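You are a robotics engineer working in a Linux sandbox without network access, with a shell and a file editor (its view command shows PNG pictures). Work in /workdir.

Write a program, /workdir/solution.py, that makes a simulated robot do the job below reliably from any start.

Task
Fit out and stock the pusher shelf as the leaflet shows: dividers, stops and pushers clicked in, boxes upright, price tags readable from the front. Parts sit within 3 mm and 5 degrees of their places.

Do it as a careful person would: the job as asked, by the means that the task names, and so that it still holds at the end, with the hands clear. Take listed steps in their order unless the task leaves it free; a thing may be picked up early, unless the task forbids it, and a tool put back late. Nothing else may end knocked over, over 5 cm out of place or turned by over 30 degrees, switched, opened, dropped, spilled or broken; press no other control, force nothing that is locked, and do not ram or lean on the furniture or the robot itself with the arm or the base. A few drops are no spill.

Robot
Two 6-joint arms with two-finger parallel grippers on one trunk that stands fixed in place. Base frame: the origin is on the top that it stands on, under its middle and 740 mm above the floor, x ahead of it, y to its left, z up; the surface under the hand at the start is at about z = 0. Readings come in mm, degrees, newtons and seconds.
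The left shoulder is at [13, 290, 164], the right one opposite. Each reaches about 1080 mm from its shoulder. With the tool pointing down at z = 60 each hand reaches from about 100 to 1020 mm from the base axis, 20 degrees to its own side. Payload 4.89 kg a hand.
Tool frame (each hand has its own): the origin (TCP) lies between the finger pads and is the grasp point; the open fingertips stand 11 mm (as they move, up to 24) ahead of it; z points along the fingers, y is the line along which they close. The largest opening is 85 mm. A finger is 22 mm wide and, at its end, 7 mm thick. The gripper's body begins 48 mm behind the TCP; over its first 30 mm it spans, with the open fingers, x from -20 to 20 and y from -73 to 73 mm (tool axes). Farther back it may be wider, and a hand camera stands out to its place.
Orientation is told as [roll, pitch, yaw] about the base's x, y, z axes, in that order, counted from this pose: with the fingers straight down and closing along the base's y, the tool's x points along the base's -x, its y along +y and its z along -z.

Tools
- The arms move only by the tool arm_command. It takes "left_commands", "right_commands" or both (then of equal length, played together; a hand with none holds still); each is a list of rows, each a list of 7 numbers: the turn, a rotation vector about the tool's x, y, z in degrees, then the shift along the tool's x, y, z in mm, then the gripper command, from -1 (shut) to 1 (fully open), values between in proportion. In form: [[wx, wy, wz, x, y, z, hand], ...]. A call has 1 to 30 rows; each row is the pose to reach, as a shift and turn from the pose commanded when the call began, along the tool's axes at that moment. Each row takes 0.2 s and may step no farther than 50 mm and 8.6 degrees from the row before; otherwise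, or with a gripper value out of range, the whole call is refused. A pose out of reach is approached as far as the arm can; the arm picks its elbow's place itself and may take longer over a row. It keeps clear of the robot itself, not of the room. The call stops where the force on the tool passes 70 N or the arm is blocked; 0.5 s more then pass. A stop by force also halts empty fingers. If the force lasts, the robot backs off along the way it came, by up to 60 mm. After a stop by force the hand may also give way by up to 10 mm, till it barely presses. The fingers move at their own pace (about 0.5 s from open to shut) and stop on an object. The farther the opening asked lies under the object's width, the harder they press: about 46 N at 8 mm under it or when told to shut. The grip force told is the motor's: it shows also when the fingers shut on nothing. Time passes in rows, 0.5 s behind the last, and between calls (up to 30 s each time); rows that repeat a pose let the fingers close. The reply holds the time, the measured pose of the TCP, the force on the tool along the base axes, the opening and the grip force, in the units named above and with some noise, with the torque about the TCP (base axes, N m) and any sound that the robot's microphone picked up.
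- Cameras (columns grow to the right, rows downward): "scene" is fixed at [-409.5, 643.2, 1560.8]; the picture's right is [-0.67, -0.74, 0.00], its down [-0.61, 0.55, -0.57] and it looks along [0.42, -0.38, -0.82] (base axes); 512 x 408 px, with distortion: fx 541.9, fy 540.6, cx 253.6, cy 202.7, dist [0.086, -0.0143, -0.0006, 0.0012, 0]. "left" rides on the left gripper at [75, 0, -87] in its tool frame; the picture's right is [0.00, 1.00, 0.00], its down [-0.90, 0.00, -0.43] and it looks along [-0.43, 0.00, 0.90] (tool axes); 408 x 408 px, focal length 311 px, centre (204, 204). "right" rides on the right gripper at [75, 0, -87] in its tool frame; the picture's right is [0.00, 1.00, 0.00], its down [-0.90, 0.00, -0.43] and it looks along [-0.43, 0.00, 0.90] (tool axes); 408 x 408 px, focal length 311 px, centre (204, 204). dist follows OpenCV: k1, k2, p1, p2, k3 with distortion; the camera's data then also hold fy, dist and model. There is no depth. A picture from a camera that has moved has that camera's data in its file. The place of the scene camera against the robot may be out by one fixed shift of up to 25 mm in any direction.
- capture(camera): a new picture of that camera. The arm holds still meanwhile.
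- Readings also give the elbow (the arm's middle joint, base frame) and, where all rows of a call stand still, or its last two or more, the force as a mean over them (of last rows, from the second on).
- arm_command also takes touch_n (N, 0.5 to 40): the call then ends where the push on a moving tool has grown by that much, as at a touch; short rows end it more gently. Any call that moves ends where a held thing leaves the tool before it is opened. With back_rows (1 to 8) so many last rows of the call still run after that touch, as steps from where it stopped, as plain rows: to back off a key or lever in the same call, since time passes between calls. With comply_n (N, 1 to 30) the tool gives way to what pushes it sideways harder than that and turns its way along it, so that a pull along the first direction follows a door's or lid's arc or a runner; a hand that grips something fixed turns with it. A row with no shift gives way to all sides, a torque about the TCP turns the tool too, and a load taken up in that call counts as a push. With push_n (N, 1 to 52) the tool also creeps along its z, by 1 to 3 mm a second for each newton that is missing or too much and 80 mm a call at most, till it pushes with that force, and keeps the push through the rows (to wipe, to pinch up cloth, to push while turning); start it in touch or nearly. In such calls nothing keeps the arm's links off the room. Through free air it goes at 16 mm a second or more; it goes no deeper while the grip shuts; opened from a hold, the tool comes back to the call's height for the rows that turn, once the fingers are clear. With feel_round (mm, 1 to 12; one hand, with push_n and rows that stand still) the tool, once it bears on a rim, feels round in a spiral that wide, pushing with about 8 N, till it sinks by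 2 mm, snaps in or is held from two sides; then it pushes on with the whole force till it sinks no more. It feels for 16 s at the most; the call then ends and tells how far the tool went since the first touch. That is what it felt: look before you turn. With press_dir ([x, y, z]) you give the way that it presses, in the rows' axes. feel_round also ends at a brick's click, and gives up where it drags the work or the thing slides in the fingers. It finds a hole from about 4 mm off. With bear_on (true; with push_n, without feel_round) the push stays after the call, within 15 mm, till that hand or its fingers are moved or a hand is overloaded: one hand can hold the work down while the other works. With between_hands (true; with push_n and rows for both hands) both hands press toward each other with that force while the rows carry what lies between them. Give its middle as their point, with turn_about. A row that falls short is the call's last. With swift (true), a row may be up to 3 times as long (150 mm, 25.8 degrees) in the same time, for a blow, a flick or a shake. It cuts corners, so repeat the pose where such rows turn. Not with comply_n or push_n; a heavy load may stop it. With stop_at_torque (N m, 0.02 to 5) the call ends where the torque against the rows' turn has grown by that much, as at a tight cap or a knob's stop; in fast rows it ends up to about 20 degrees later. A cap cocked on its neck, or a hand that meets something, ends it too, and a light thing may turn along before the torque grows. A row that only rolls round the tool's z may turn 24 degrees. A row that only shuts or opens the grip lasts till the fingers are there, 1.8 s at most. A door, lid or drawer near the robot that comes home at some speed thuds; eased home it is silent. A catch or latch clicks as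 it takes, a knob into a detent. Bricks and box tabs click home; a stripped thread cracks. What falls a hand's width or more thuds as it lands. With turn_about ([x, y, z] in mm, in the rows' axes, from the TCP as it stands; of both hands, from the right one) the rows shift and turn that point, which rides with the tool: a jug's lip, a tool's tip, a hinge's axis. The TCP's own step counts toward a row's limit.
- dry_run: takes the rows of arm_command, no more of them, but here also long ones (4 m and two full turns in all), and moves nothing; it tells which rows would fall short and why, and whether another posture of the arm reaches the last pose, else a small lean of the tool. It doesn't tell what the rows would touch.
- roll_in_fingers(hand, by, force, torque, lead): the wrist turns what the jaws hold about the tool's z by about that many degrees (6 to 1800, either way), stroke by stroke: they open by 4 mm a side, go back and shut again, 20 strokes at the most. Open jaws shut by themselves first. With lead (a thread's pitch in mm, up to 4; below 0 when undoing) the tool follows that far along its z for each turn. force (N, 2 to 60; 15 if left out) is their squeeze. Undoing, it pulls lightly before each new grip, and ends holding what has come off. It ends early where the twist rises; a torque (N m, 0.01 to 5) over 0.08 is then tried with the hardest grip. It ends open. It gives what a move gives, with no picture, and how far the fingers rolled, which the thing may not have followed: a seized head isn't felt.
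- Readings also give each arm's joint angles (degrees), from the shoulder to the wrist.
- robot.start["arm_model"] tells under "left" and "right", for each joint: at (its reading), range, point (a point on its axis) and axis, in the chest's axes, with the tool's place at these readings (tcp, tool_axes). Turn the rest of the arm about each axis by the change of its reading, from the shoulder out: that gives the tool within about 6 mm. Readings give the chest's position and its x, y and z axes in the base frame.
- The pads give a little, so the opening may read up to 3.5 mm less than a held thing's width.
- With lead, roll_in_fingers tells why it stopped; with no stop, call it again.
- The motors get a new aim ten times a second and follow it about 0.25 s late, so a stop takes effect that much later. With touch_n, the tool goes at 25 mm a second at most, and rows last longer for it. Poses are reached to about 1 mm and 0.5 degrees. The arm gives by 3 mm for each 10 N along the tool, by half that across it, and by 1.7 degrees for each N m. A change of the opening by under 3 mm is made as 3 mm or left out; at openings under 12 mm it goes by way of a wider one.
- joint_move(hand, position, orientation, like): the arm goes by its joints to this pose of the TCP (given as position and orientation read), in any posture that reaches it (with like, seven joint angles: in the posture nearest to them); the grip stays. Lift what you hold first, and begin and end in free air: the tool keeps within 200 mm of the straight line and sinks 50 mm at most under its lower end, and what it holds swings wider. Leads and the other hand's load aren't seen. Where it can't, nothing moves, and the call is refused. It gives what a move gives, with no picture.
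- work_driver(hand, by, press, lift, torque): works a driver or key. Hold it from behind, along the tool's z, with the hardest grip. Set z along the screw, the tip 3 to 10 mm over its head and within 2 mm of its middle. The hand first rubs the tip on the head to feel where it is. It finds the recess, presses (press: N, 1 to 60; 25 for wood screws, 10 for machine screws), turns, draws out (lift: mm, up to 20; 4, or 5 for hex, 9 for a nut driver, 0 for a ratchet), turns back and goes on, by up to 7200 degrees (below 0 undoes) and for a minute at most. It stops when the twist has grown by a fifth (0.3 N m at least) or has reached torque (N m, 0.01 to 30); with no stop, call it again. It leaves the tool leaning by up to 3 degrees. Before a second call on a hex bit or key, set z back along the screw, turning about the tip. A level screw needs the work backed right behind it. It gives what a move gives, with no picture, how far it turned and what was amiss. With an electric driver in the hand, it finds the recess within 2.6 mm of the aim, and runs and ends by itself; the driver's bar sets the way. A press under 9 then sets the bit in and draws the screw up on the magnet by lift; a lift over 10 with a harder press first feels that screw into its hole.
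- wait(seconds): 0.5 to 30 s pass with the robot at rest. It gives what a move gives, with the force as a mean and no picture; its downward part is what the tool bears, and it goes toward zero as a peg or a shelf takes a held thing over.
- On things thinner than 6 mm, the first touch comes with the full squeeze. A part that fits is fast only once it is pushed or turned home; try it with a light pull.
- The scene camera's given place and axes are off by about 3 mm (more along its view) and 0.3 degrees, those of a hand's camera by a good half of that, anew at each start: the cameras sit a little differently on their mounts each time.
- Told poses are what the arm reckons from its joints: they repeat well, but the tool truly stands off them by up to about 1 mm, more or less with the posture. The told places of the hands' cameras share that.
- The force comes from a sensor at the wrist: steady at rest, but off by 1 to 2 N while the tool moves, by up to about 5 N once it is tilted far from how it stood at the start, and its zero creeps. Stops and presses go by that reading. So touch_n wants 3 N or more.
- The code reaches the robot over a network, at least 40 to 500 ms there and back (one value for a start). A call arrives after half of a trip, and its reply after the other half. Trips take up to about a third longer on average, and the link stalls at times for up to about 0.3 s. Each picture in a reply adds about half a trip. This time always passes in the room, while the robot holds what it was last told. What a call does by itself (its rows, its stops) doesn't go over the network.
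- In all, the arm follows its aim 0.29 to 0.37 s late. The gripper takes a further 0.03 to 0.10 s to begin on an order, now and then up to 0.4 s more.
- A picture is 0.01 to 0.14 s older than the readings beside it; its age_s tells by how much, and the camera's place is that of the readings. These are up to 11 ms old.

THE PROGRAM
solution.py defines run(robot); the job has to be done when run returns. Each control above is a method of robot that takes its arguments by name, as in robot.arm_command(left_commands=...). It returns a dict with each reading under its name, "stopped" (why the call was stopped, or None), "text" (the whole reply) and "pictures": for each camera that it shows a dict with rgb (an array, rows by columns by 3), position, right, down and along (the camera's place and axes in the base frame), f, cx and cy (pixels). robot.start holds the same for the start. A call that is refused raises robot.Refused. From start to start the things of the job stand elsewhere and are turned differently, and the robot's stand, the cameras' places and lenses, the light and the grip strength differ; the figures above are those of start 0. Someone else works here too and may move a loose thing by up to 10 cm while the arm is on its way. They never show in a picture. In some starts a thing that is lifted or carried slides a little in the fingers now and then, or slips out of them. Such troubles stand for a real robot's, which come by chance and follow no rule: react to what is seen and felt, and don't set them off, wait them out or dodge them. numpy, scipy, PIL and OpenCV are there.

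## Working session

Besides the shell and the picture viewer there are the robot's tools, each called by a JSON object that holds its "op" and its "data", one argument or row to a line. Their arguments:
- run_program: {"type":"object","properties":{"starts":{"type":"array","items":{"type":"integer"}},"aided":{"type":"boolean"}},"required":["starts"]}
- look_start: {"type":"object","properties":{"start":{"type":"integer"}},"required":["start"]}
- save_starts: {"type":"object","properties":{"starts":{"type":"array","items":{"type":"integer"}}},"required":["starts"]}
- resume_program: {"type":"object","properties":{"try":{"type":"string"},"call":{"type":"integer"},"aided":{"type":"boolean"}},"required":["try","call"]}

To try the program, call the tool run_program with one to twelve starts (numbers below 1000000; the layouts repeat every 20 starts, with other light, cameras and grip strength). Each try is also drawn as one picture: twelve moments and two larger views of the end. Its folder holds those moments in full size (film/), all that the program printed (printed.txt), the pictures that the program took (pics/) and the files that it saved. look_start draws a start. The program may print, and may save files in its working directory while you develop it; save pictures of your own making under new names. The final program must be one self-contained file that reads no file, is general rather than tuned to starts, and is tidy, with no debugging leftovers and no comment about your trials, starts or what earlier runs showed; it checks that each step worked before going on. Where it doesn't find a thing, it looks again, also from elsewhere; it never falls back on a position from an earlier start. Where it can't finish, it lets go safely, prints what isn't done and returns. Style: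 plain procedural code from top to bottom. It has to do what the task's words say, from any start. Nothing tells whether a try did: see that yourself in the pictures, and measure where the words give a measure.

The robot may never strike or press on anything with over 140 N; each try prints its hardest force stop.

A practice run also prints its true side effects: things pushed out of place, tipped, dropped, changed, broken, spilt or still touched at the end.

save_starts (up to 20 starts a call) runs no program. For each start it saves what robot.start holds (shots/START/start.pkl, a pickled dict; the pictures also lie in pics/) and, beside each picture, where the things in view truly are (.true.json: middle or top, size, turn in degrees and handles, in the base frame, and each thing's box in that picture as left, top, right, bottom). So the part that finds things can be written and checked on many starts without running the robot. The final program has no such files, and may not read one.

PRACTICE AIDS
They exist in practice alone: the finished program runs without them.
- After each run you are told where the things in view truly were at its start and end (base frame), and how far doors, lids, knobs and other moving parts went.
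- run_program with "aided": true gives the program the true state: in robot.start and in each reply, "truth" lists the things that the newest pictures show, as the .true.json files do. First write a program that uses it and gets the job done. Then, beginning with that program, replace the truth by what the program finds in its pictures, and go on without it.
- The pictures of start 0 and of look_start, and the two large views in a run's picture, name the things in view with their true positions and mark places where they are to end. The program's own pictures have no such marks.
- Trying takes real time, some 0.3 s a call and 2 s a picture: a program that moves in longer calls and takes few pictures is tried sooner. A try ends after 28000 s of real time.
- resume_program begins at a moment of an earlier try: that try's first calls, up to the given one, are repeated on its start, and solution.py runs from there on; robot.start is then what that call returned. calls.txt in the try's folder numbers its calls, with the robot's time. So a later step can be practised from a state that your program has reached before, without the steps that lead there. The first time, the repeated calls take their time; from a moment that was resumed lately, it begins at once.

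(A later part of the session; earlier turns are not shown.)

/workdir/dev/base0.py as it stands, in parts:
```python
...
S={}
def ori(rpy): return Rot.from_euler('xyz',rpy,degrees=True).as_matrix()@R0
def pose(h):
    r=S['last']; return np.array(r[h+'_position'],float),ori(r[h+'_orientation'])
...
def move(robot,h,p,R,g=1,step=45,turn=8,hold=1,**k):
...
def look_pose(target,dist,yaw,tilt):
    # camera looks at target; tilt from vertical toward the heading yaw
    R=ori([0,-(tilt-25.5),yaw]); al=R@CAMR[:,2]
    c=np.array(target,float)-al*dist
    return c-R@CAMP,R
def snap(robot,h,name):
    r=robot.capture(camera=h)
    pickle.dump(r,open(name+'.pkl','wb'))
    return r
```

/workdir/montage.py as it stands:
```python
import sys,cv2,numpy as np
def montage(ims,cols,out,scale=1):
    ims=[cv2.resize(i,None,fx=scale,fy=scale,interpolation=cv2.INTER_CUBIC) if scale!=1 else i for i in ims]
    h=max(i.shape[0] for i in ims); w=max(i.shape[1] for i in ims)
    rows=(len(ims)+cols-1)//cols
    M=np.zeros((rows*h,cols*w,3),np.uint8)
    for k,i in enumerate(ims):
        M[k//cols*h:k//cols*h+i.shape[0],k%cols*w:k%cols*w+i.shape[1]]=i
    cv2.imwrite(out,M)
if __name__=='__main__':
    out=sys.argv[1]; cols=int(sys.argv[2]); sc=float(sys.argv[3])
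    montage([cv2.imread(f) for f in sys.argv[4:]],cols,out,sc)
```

View /workdir/view/leaf.png

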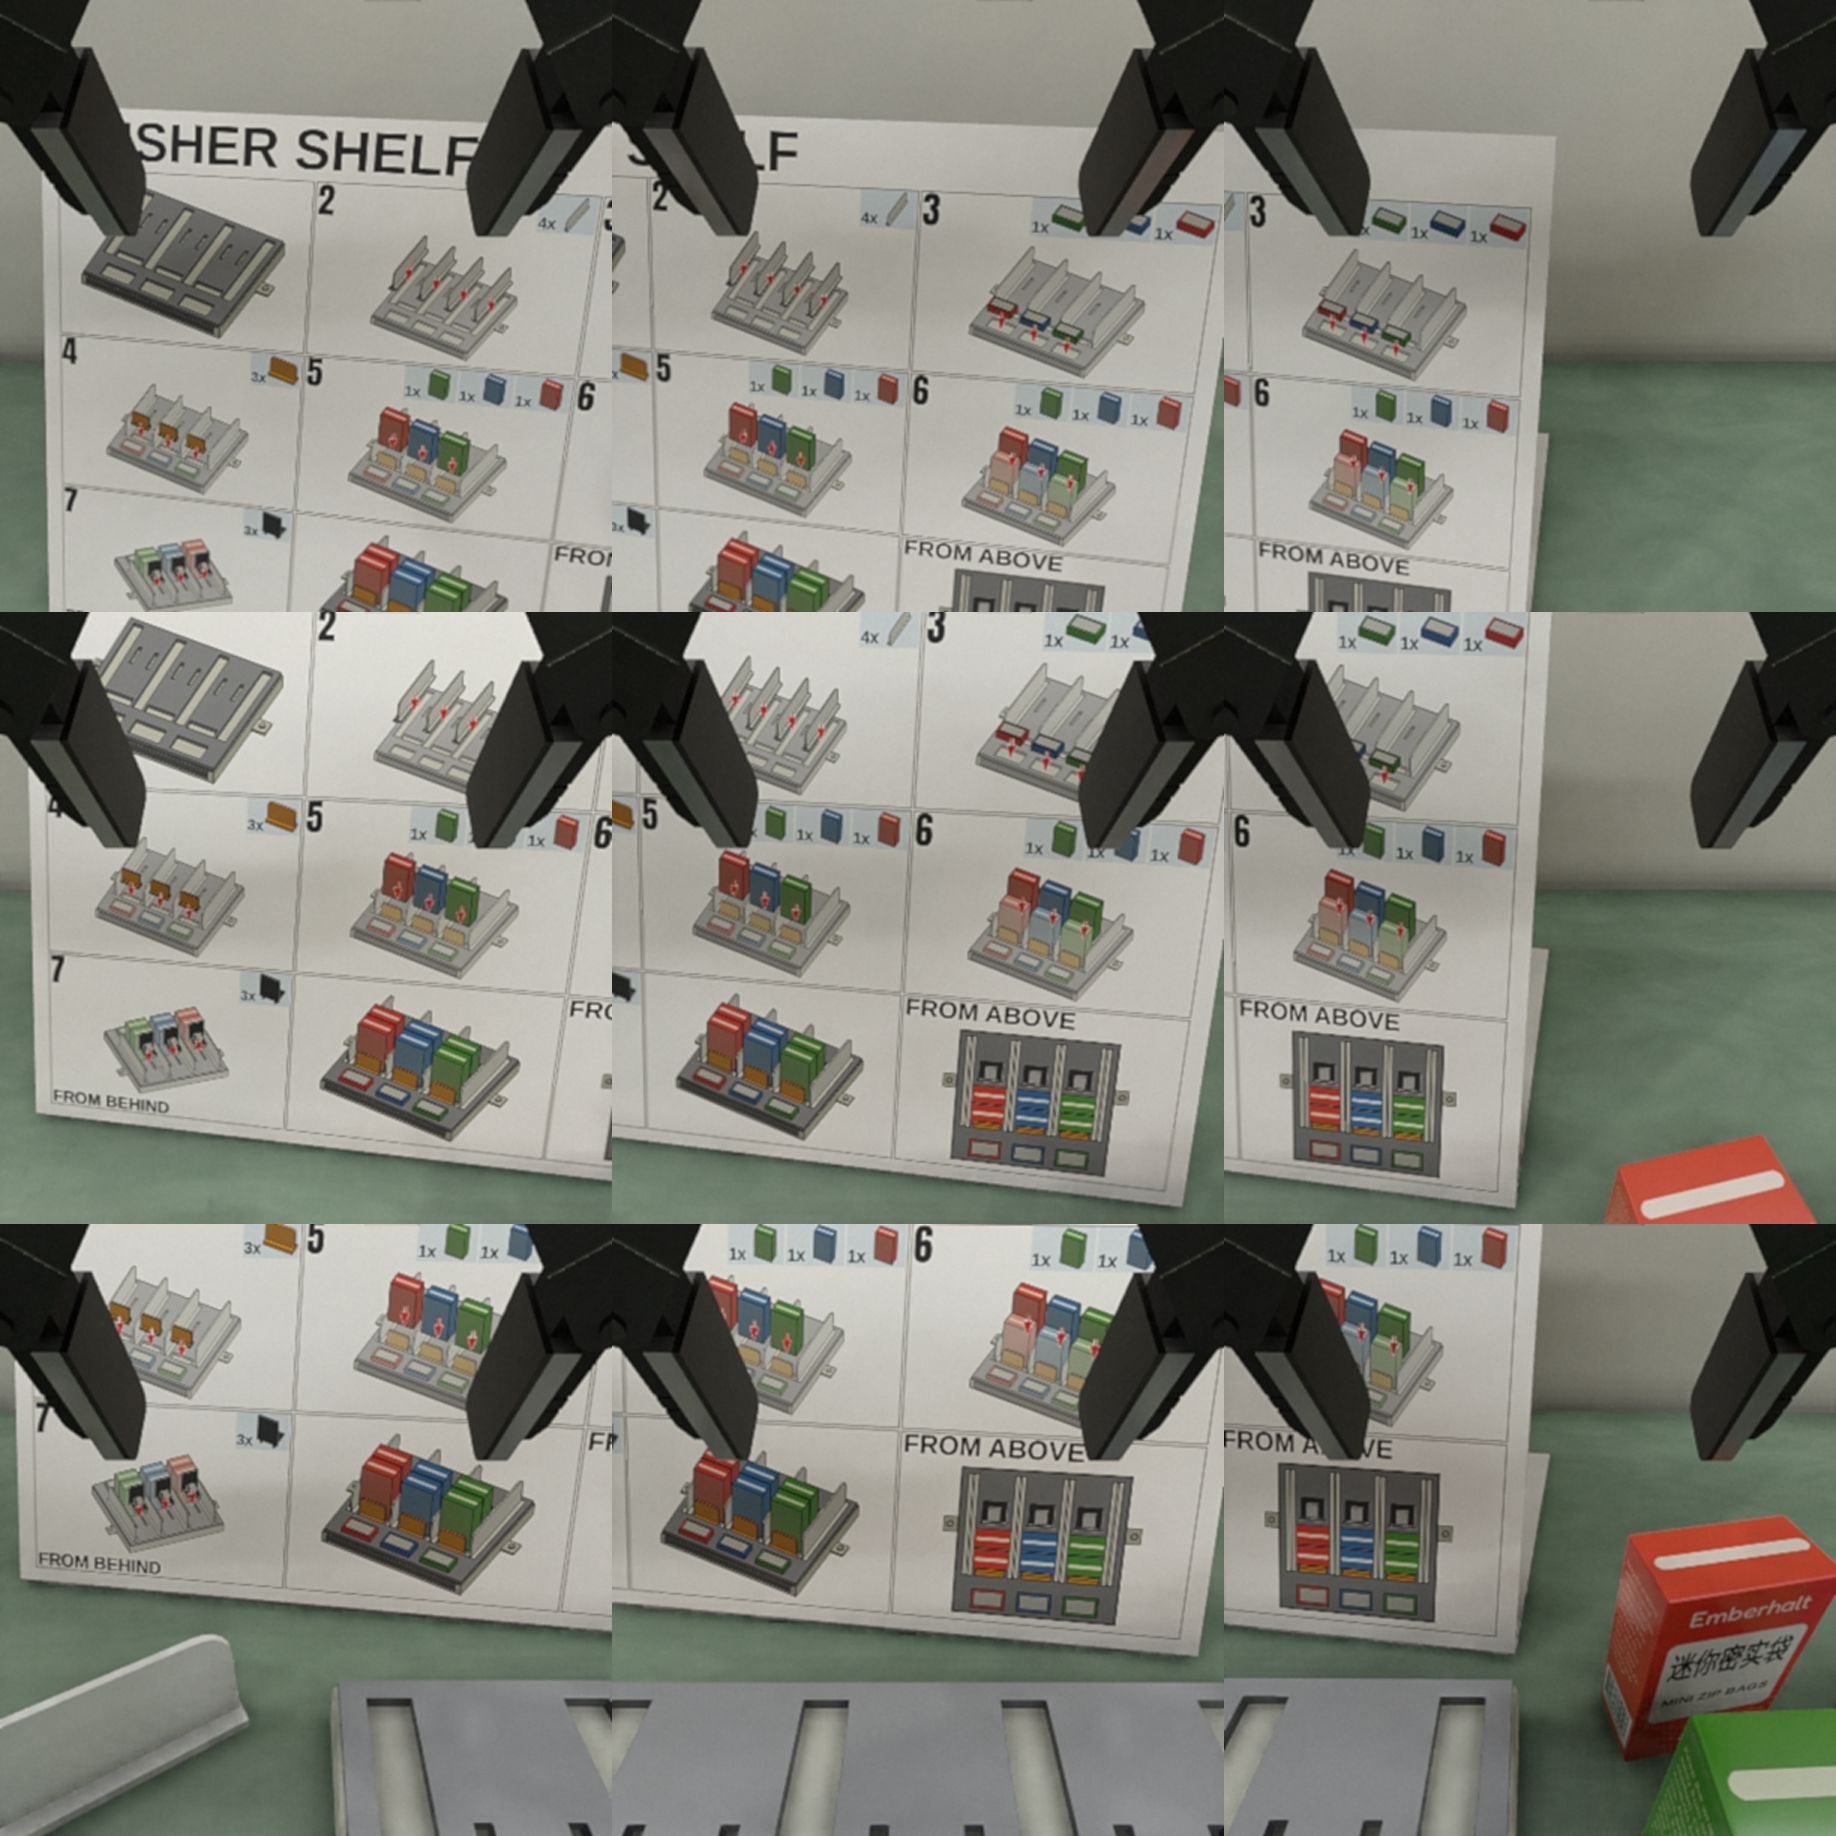

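View /workdir/view/leaf2.png

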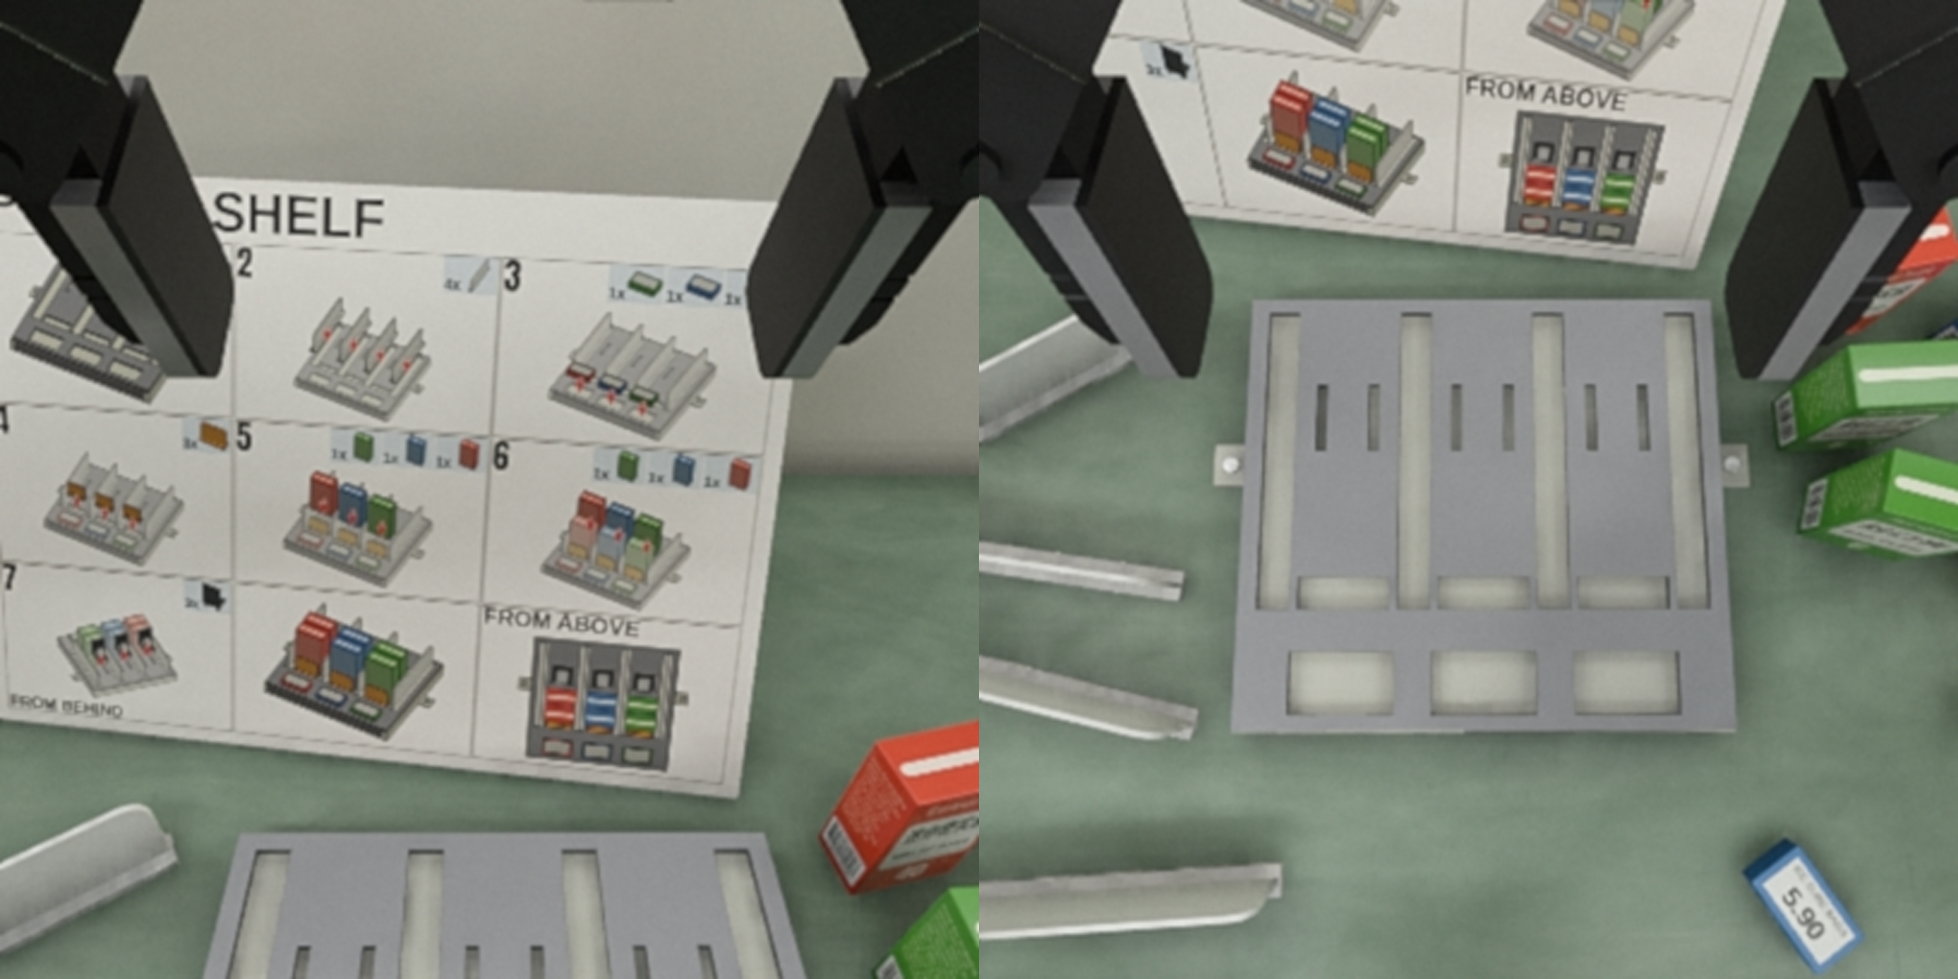

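View /workdir/runs/003_start1/film.png

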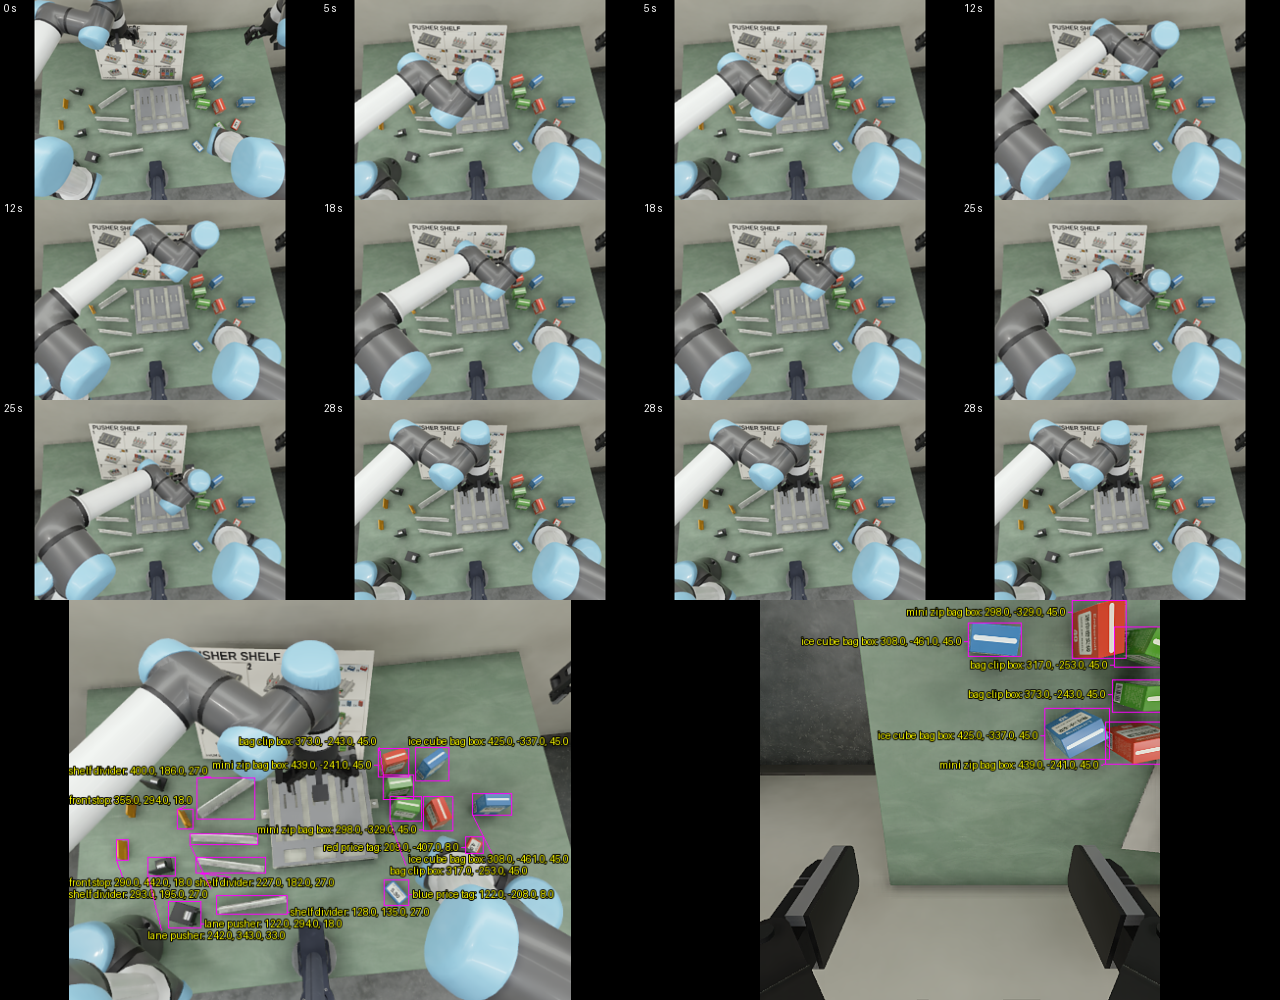

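```bash
cd /workdir; ls runs/003_start1/film; python3 - <<'E'
import pickle
for n in ['shelf','scene']:
    r=pickle.load(open(f'runs/003_start1/{n}.pkl','rb'))
    print(r['taken'], type(r['truth']))
    for t in (r['truth'] if isinstance(r['truth'],list) else r['truth']['things']): print(t)
E
```

```text
00_0s.png
01_5s.png
02_5s.png
03_12s.png
04_12s.png
05_18s.png
06_18s.png
07_25s.png
08_25s.png
09_28s.png
10_28s.png
11_28s.png
 <class 'list'>
{'name': 'mini zip bag box', 'centre': [298.0, -329.0, 45.0], 'size': [56.0, 30.0, 90.0], 'yaw': -168.0, 'tilt': 0, 'foot_top_z': [0.0, 90.0]}
{'name': 'mini zip bag box', 'centre': [439.0, -241.0, 45.0], 'size': [56.0, 30.0, 90.0], 'yaw': -78.0, 'tilt': 0, 'foot_top_z': [0.0, 90.0]}
{'name': 'red price tag', 'centre': [209.0, -407.0, 8.0], 'size': [52.0, 30.0, 16.0], 'yaw': 143.0, 'tilt': 0, 'foot_top_z': [0.0, 16.0]}
{'name': 'ice cube bag box', 'centre': [308.0, -461.0, 45.0], 'size': [56.0, 30.0, 90.0], 'yaw': -95.0, 'tilt': 0, 'foot_top_z': [0.0, 90.0]}
{'name': 'ice cube bag box', 'centre': [425.0, -337.0, 45.0], 'size': [56.0, 30.0, 90.0], 'yaw': -60.0, 'tilt': 0, 'foot_top_z': [0.0, 90.0]}
{'name': 'blue price tag', 'centre': [122.0, -208.0, 8.0], 'size': [52.0, 30.0, 16.0], 'yaw': -145.0, 'tilt': 0, 'foot_top_z': [0.0, 16.0]}
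{'name': 'bag clip box', 'centre': [317.0, -253.0, 45.0], 'size': [56.0, 30.0, 90.0], 'yaw': -106.0, 'tilt': 0, 'foot_top_z': [0.0, 90.0]}
{'name': 'bag clip box', 'centre': [373.0, -243.0, 45.0], 'size': [56.0, 30.0, 90.0], 'yaw': -87.0, 'tilt': 0, 'foot_top_z': [0.0, 90.0]}
{'name': 'green price tag', 'centre': [204.0, -329.0, 8.0], 'size': [52.0, 30.0, 16.0], 'yaw': -154.0, 'tilt': 0, 'foot_top_z': [0.0, 16.0]}
{'name': 'shelf divider', 'centre': [128.0, 135.0, 27.0], 'size': [16.0, 160.0, 54.0], 'yaw': 3.0, 'tilt': 0, 'foot_top_z': [0.0, 54.0]}
{'name': 'shelf divider', 'centre': [227.0, 182.0, 27.0], 'size': [16.0, 160.0, 54.0], 'yaw': -13.0, 'tilt': 0, 'foot_top_z': [0.0, 54.0]}
{'name': 'shelf divider', 'centre': [293.0, 195.0, 27.0], 'size': [16.0, 160.0, 54.0], 'yaw': -8.0, 'tilt': 0, 'foot_top_z': [0.0, 54.0]}
{'name': 'shelf divider', 'centre': [400.0, 186.0, 27.0], 'size': [16.0, 160.0, 54.0], 'yaw': 31.0, 'tilt': 0, 'foot_top_z': [0.0, 54.0]}
{'name': 'front stop', 'centre': [290.0, 442.0, 18.0], 'size': [46.0, 16.0, 36.0], 'yaw': 4.0, 'tilt': 0, 'foot_top_z': [0.0, 36.0]}
{'name': 'lane pusher', 'centre': [122.0, 294.0, 18.0], 'size': [44.0, 36.0, 66.0], 'yaw': 159.0, 'tilt': 90, 'foot_top_z': [0.0, 36.0]}
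{'name': 'front stop', 'centre': [355.0, 294.0, 18.0], 'size': [46.0, 16.0, 36.0], 'yaw': 25.0, 'tilt': 0, 'foot_top_z': [0.0, 36.0]}
 <class 'list'>
{'name': 'mini zip bag box', 'centre': [298.0, -329.0, 45.0], 'size': [56.0, 30.0, 90.0], 'yaw': -168.0, 'tilt': 0, 'foot_top_z': [0.0, 90.0]}
{'name': 'mini zip bag box', 'centre': [439.0, -241.0, 45.0], 'size': [56.0, 30.0, 90.0], 'yaw': -78.0, 'tilt': 0, 'foot_top_z': [0.0, 90.0]}
{'name': 'red price tag', 'centre': [209.0, -407.0, 8.0], 'size': [52.0, 30.0, 16.0], 'yaw': 143.0, 'tilt': 0, 'foot_top_z': [0.0, 16.0]}
{'name': 'ice cube bag box', 'centre': [308.0, -461.0, 45.0], 'size': [56.0, 30.0, 90.0], 'yaw': -95.0, 'tilt': 0, 'foot_top_z': [0.0, 90.0]}
{'name': 'ice cube bag box', 'centre': [425.0, -337.0, 45.0], 'size': [56.0, 30.0, 90.0], 'yaw': -60.0, 'tilt': 0, 'foot_top_z': [0.0, 90.0]}
{'name': 'blue price tag', 'centre': [122.0, -208.0, 8.0], 'size': [52.0, 30.0, 16.0], 'yaw': -145.0, 'tilt': 0, 'foot_top_z': [0.0, 16.0]}
{'name': 'bag clip box', 'centre': [317.0, -253.0, 45.0], 'size': [56.0, 30.0, 90.0], 'yaw': -106.0, 'tilt': 0, 'foot_top_z': [0.0, 90.0]}
{'name': 'bag clip box', 'centre': [373.0, -243.0, 45.0], 'size': [56.0, 30.0, 90.0], 'yaw': -87.0, 'tilt': 0, 'foot_top_z': [0.0, 90.0]}
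{'name': 'shelf divider', 'centre': [128.0, 135.0, 27.0], 'size': [16.0, 160.0, 54.0], 'yaw': 3.0, 'tilt': 0, 'foot_top_z': [0.0, 54.0]}
{'name': 'shelf divider', 'centre': [227.0, 182.0, 27.0], 'size': [16.0, 160.0, 54.0], 'yaw': -13.0, 'tilt': 0, 'foot_top_z': [0.0, 54.0]}
{'name': 'shelf divider', 'centre': [293.0, 195.0, 27.0], 'size': [16.0, 160.0, 54.0], 'yaw': -8.0, 'tilt': 0, 'foot_top_z': [0.0, 54.0]}
{'name': 'shelf divider', 'centre': [400.0, 186.0, 27.0], 'size': [16.0, 160.0, 54.0], 'yaw': 31.0, 'tilt': 0, 'foot_top_z': [0.0, 54.0]}
{'name': 'front stop', 'centre': [290.0, 442.0, 18.0], 'size': [46.0, 16.0, 36.0], 'yaw': 4.0, 'tilt': 0, 'foot_top_z': [0.0, 36.0]}
{'name': 'lane pusher', 'centre': [122.0, 294.0, 18.0], 'size': [44.0, 36.0, 66.0], 'yaw': 159.0, 'tilt': 90, 'foot_top_z': [0.0, 36.0]}
{'name': 'front stop', 'centre': [355.0, 294.0, 18.0], 'size': [46.0, 16.0, 36.0], 'yaw': 25.0, 'tilt': 0, 'foot_top_z': [0.0, 36.0]}
{'name': 'lane pusher', 'centre': [242.0, 343.0, 33.0], 'size': [44.0, 36.0, 66.0], 'yaw': -79.0, 'tilt': 0, 'foot_top_z': [0.0, 66.0]}
```

```bash
cd /workdir; cat dev/base0.py > solution.py; cat >> solution.py <<'E'
def run(robot):
    S['last']=robot.start
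    p,R=pose('left'); move(robot,'left',[p[0]-100,p[1],400],R)
    p,R=pose('right'); move(robot,'right',[400,-500,400],R)
    def views(h,name,t,lst):
        for k,(d,yaw,tilt) in enumerate(lst):
            p,R=look_pose(t,d,yaw,tilt)
            q,Rq=pose(h)
            move(robot,h,[q[0],q[1],max(q[2],170)],Rq,hold=0)
            move(robot,h,[p[0],p[1],max(p[2],170)],R,hold=0)
            move(robot,h,p,R)
            snap(robot,h,f'{name}{k}')
    views('left','shelf',[318,-40,20],[(300,0,0),(250,0,35)])
    views('left','shA',[250,20,20],[(180,0,0),(180,0,35),(180,-70,35)])
    views('left','shB',[380,20,20],[(180,0,0),(180,0,35),(180,-70,35)])
    views('left','div',[293,130,20],[(200,0,10),(220,80,50)])
    views('left','stop',[290,442,18],[(160,0,0),(180,0,50),(180,90,50),(180,45,45)])
    views('left','push',[242,343,33],[(170,11,0),(190,11,50),(190,101,50),(190,150,45)])
    views('left','push2',[440,375,33],[(190,0,10),(190,-20,50),(190,90,50)])
    views('left','lie',[122,294,18],[(190,0,0),(190,-110,25)])
    move(robot,'left',[400,400,400],ori([0,0,0]))
    views('right','tag',[204,-329,16],[(170,0,0),(190,90,30)])
    views('right','box',[308,-461,60],[(220,0,50),(220,-90,50),(220,-170,45)])
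E
```

```text
(no output)
```

{"op": "run_program", "data": {
  "starts": [1]
}}

```text
start 1: the program ran to its end; ended at 151 s after 115 calls; force stops 0; side effects: none; picture: runs/004_start1/film.png
truly, at the start (base frame, mm): mini zip bag box middle [298.0, -329.0, 45.0], turned -168.0 degrees; mini zip bag box middle [439.0, -241.0, 45.0], turned -78.0 degrees; red price tag middle [209.0, -407.0, 8.0], turned 143.0 degrees; ice cube bag box middle [308.0, -461.0, 45.0], turned -95.0 degrees; ice cube bag box middle [425.0, -337.0, 45.0], turned -60.0 degrees; blue price tag middle [122.0, -208.0, 8.0], turned -145.0 degrees; bag clip box middle [317.0, -253.0, 45.0], turned -106.0 degrees; bag clip box middle [373.0, -243.0, 45.0], turned -87.0 degrees; green price tag middle [204.0, -329.0, 8.0], turned -154.0 degrees; shelf divider middle [128.0, 135.0, 27.0], turned 3.0 degrees; shelf divider middle [227.0, 182.0, 27.0], turned -13.0 degrees; shelf divider middle [293.0, 195.0, 27.0], turned -8.0 degrees; shelf divider middle [400.0, 186.0, 27.0], turned 31.0 degrees; front stop middle [290.0, 442.0, 18.0], turned 4.0 degrees; lane pusher middle [122.0, 294.0, 18.0], turned 159.0 degrees; front stop middle [355.0, 294.0, 18.0], turned 25.0 degrees
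truly, at the end (base frame, mm): mini zip bag box middle [298.0, -329.0, 45.0], turned -168.0 degrees; mini zip bag box middle [439.0, -241.0, 45.0], turned -78.0 degrees; red price tag middle [209.0, -407.0, 8.0], turned 143.0 degrees; ice cube bag box middle [308.0, -461.0, 45.0], turned -95.0 degrees; ice cube bag box middle [425.0, -337.0, 45.0], turned -60.0 degrees; blue price tag middle [122.0, -208.0, 8.0], turned -145.0 degrees; bag clip box middle [317.0, -253.0, 45.0], turned -106.0 degrees; bag clip box middle [373.0, -243.0, 45.0], turned -87.0 degrees; green price tag middle [204.0, -329.0, 8.0], turned -154.0 degrees; shelf divider middle [128.0, 135.0, 27.0], turned 3.0 degrees; shelf divider middle [227.0, 182.0, 27.0], turned -13.0 degrees; shelf divider middle [293.0, 195.0, 27.0], turned -8.0 degrees; shelf divider middle [400.0, 186.0, 27.0], turned 31.0 degrees; front stop middle [290.0, 442.0, 18.0], turned 4.0 degrees; lane pusher middle [122.0, 294.0, 18.0], turned 159.0 degrees; front stop middle [355.0, 294.0, 18.0], turned 25.0 degrees
, 0.0, 124.6, 115.4, 114.1, 98.3]
move left [152.2 294.  170. ] err [ 9.8  1.8 -0.1] 3.27 None 117.1 [] [-2.8, -42.3, 0.0, 139.1, 72.8, 91.2, 0.4]
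move left [152.2 294.   97.2] err [ 8.9  1.9 69.8] 3.31 None 118.2 [] [-2.8, -42.3, 0.0, 139.6, 73.1, 91.2, 0.4]
move left [161.1 295.9 170. ] err [ 0.3 -0.1 -0.7] 0.0 None 119.5 [] [-2.8, -42.4, 0.0, 139.3, 72.8, 91.2, 0.4]
move left [124.1 299.7 170. ] err [37.3 -3.9 -0.8] 114.6 None 120.5 [] [-2.8, -42.4, 0.0, 139.3, 72.8, 91.2, 0.4]
move left [124.1 299.7 102.5] err [37.3 -3.9 66.8] 114.6 None 121.6 [] [-2.8, -42.4, 0.0, 139.3, 72.8, 91.2, 0.4]
move left [400 400 400] err [ 0.  -0.1  0.3] 0.1 None 124.5 [] [-19.8, -23.4, 0.0, 100.4, 76.9, 89.9, -19.8]
move right [ 399.7 -500.2  399.8] err [-0.1  0.   0. ] 0.0 None 125.5 [] [-35.8, -22.2, 0.0, 99.8, 77.6, 90.0, -35.9]
move right [ 234.2 -329.   170. ] err [ 0.1 -0.4 -0.3] 0.28 None 128.0 [] [-9.0, -29.1, 0.0, 134.6, 80.1, 94.1, -8.1]
move right [ 234.2 -329.    75.2] err [1.  0.4 0.3] 0.14 None 129.6 [] [-8.9, -20.7, 0.0, 145.7, 99.9, 93.9, -8.1]
move right [ 235.2 -328.6  170. ] err [-0.2  0.3  0.1] 0.2 None 131.3 [] [-8.9, -29.4, 0.0, 134.6, 80.3, 93.9, -8.1]
move right [ 204.  -342.4  170. ] err [15.   6.4 -0.3] 45.44 None 133.5 [] [-11.2, -46.1, 0.0, 141.0, 84.6, 94.9, -57.7]
move right [ 204.  -342.4   99.7] err [15.   6.4 70.1] 45.44 None 134.6 [] [-11.2, -46.1, 0.0, 141.0, 84.6, 94.9, -57.6]
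move right [ 219. -336.  170.] err [ 0.   0.  -0.2] 0.0 None 135.9 [] [-11.2, -46.1, 0.0, 141.0, 84.6, 94.9, -57.6]
move right [ 243.8 -461.   170. ] err [-24.8 125.   -0.2] 58.78 None 136.9 [] [-11.2, -46.1, 0.0, 141.0, 84.6, 94.9, -57.6]
move right [ 243.8 -461.   153.3] err [-24.8 125.   16.5] 58.78 None 138.0 [] [-11.2, -46.1, 0.0, 141.0, 84.6, 94.9, -57.6]
move right [ 219. -336.  170.] err [ 0.   0.  -0.2] 0.0 None 139.3 [] [-11.2, -46.1, 0.0, 141.0, 84.6, 94.9, -57.6]
move right [ 308.  -396.8  170. ] err [ 0.2 -0.  -0.3] 0.17 None 143.7 [] [-2.5, -31.8, 0.0, 142.2, 111.3, 114.5, 87.5]
move right [ 308.  -396.8  153.3] err [-0.5  0.1  0.2] 0.22 None 145.0 [] [-2.4, -30.4, 0.0, 144.2, 114.6, 114.6, 87.5]
move right [ 307.5 -396.7  170. ] err [-0.2  0.   0.2] 0.0 None 146.2 [] [-2.4, -32.0, 0.0, 142.2, 111.1, 114.6, 87.5]
move right [ 363.  -451.3  170. ] err [ 0.5  0.  -0.3] 0.35 None 149.3 [] [-23.2, -13.3, 0.0, 126.0, 96.0, 100.3, 148.1]
move right [ 363.  -451.3  158.6] err [-0.5  0.1  0.1] 0.32 None 150.5 [] [-22.9, -12.7, 0.0, 127.4, 98.1, 100.7, 148.5]
```

```bash
cd /workdir; cat > dev/pk.py <<'E'
import sys,pickle,glob,cv2
sys.path.insert(0,'/workdir')
from montage import montage
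d=sys.argv[1]; out=sys.argv[2]; cols=int(sys.argv[3]); sc=float(sys.argv[4])
ims=[]
for n in sys.argv[5:]:
    r=pickle.load(open(f'{d}/{n}.pkl','rb'))
    im=list(r['pictures'].values())[0]['rgb']
    ims.append(cv2.LUT(im[::-1,::-1,::-1].copy(),(((__import__('numpy').arange(256)/255.)**0.7)*255).astype('uint8')))
montage(ims,cols,out,sc)
E
python3 dev/pk.py runs/004_start1 view/a.png 3 1.6 shelf0 shA0 shA1 shA2 shB0 shB1; python3 dev/pk.py runs/004_start1 view/b.png 4 1.25 stop0 stop1 stop2 stop3 push0 push1 push2 push3 push20 push21 push22 lie0;  python3 dev/pk.py runs/004_start1 view/c.png 3 1.4 div0 div1 tag0 box1 box2 shB2; grep -v "err \[-*[ 0]*\.[0-9 ]* " runs/004_start1/printed.txt | awk '{print}' | cut -c1-170 | head -40
```

```text
move left [374.9  34.   94. ] err [-1.   1.4 -0.7] 0.36 None 43.6 [] [32.2, 7.2, 0.0, 125.6, 140.2, 84.2, -37.2]
move left [256.4 442.  170. ] err [26.7  0.9  0.9] 20.7 None 65.2 [] [-46.2, -51.4, 0.0, 144.6, 96.0, 87.4, -46.2]
move left [256.4 442.   85.6] err [26.5  1.  83.2] 20.2 None 66.3 [] [-46.8, -52.0, 0.0, 145.1, 96.1, 87.0, -46.8]
move left [290.  408.4 170. ] err [-7.3 33.6  0.3] 91.23 None 68.6 [] [-46.5, -52.1, 0.0, 144.8, 95.9, 87.0, -46.0]
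move left [290.  408.4  85.6] err [-7.3 33.6 84.7] 90.84 None 69.7 [] [-46.5, -52.1, 0.0, 144.8, 95.9, 87.1, -45.4]
move left [270.5 422.5 170. ] err [12.2 19.5  0.3] 46.48 None 72.0 [] [-46.5, -52.1, 0.0, 144.8, 95.9, 87.1, -45.4]
move left [270.5 422.5  88.3] err [12.2 19.5 82. ] 46.39 None 73.0 [] [-46.5, -52.1, 0.0, 144.8, 95.9, 87.1, -45.4]
move left [201.5 335.1 170. ] err [26.2  5.6  0.1] 18.7 None 80.8 [] [-24.2, -66.3, 0.0, 146.5, 85.9, 88.3, -13.2]
move left [201.5 335.1 107.1] err [26.3  5.6 63.1] 18.7 None 81.8 [] [-24.2, -66.2, 0.0, 146.5, 85.9, 88.3, -13.2]
move left [152.2 294.  170. ] err [ 9.8  1.8 -0.1] 3.27 None 117.1 [] [-2.8, -42.3, 0.0, 139.1, 72.8, 91.2, 0.4]
move left [152.2 294.   97.2] err [ 8.9  1.9 69.8] 3.31 None 118.2 [] [-2.8, -42.3, 0.0, 139.6, 73.1, 91.2, 0.4]
move left [124.1 299.7 170. ] err [37.3 -3.9 -0.8] 114.6 None 120.5 [] [-2.8, -42.4, 0.0, 139.3, 72.8, 91.2, 0.4]
move left [124.1 299.7 102.5] err [37.3 -3.9 66.8] 114.6 None 121.6 [] [-2.8, -42.4, 0.0, 139.3, 72.8, 91.2, 0.4]
move right [ 234.2 -329.    75.2] err [1.  0.4 0.3] 0.14 None 129.6 [] [-8.9, -20.7, 0.0, 145.7, 99.9, 93.9, -8.1]
move right [ 204.  -342.4  170. ] err [15.   6.4 -0.3] 45.44 None 133.5 [] [-11.2, -46.1, 0.0, 141.0, 84.6, 94.9, -57.7]
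move right [ 204.  -342.4   99.7] err [15.   6.4 70.1] 45.44 None 134.6 [] [-11.2, -46.1, 0.0, 141.0, 84.6, 94.9, -57.6]
move right [ 243.8 -461.   170. ] err [-24.8 125.   -0.2] 58.78 None 136.9 [] [-11.2, -46.1, 0.0, 141.0, 84.6, 94.9, -57.6]
move right [ 243.8 -461.   153.3] err [-24.8 125.   16.5] 58.78 None 138.0 [] [-11.2, -46.1, 0.0, 141.0, 84.6, 94.9, -57.6]
```

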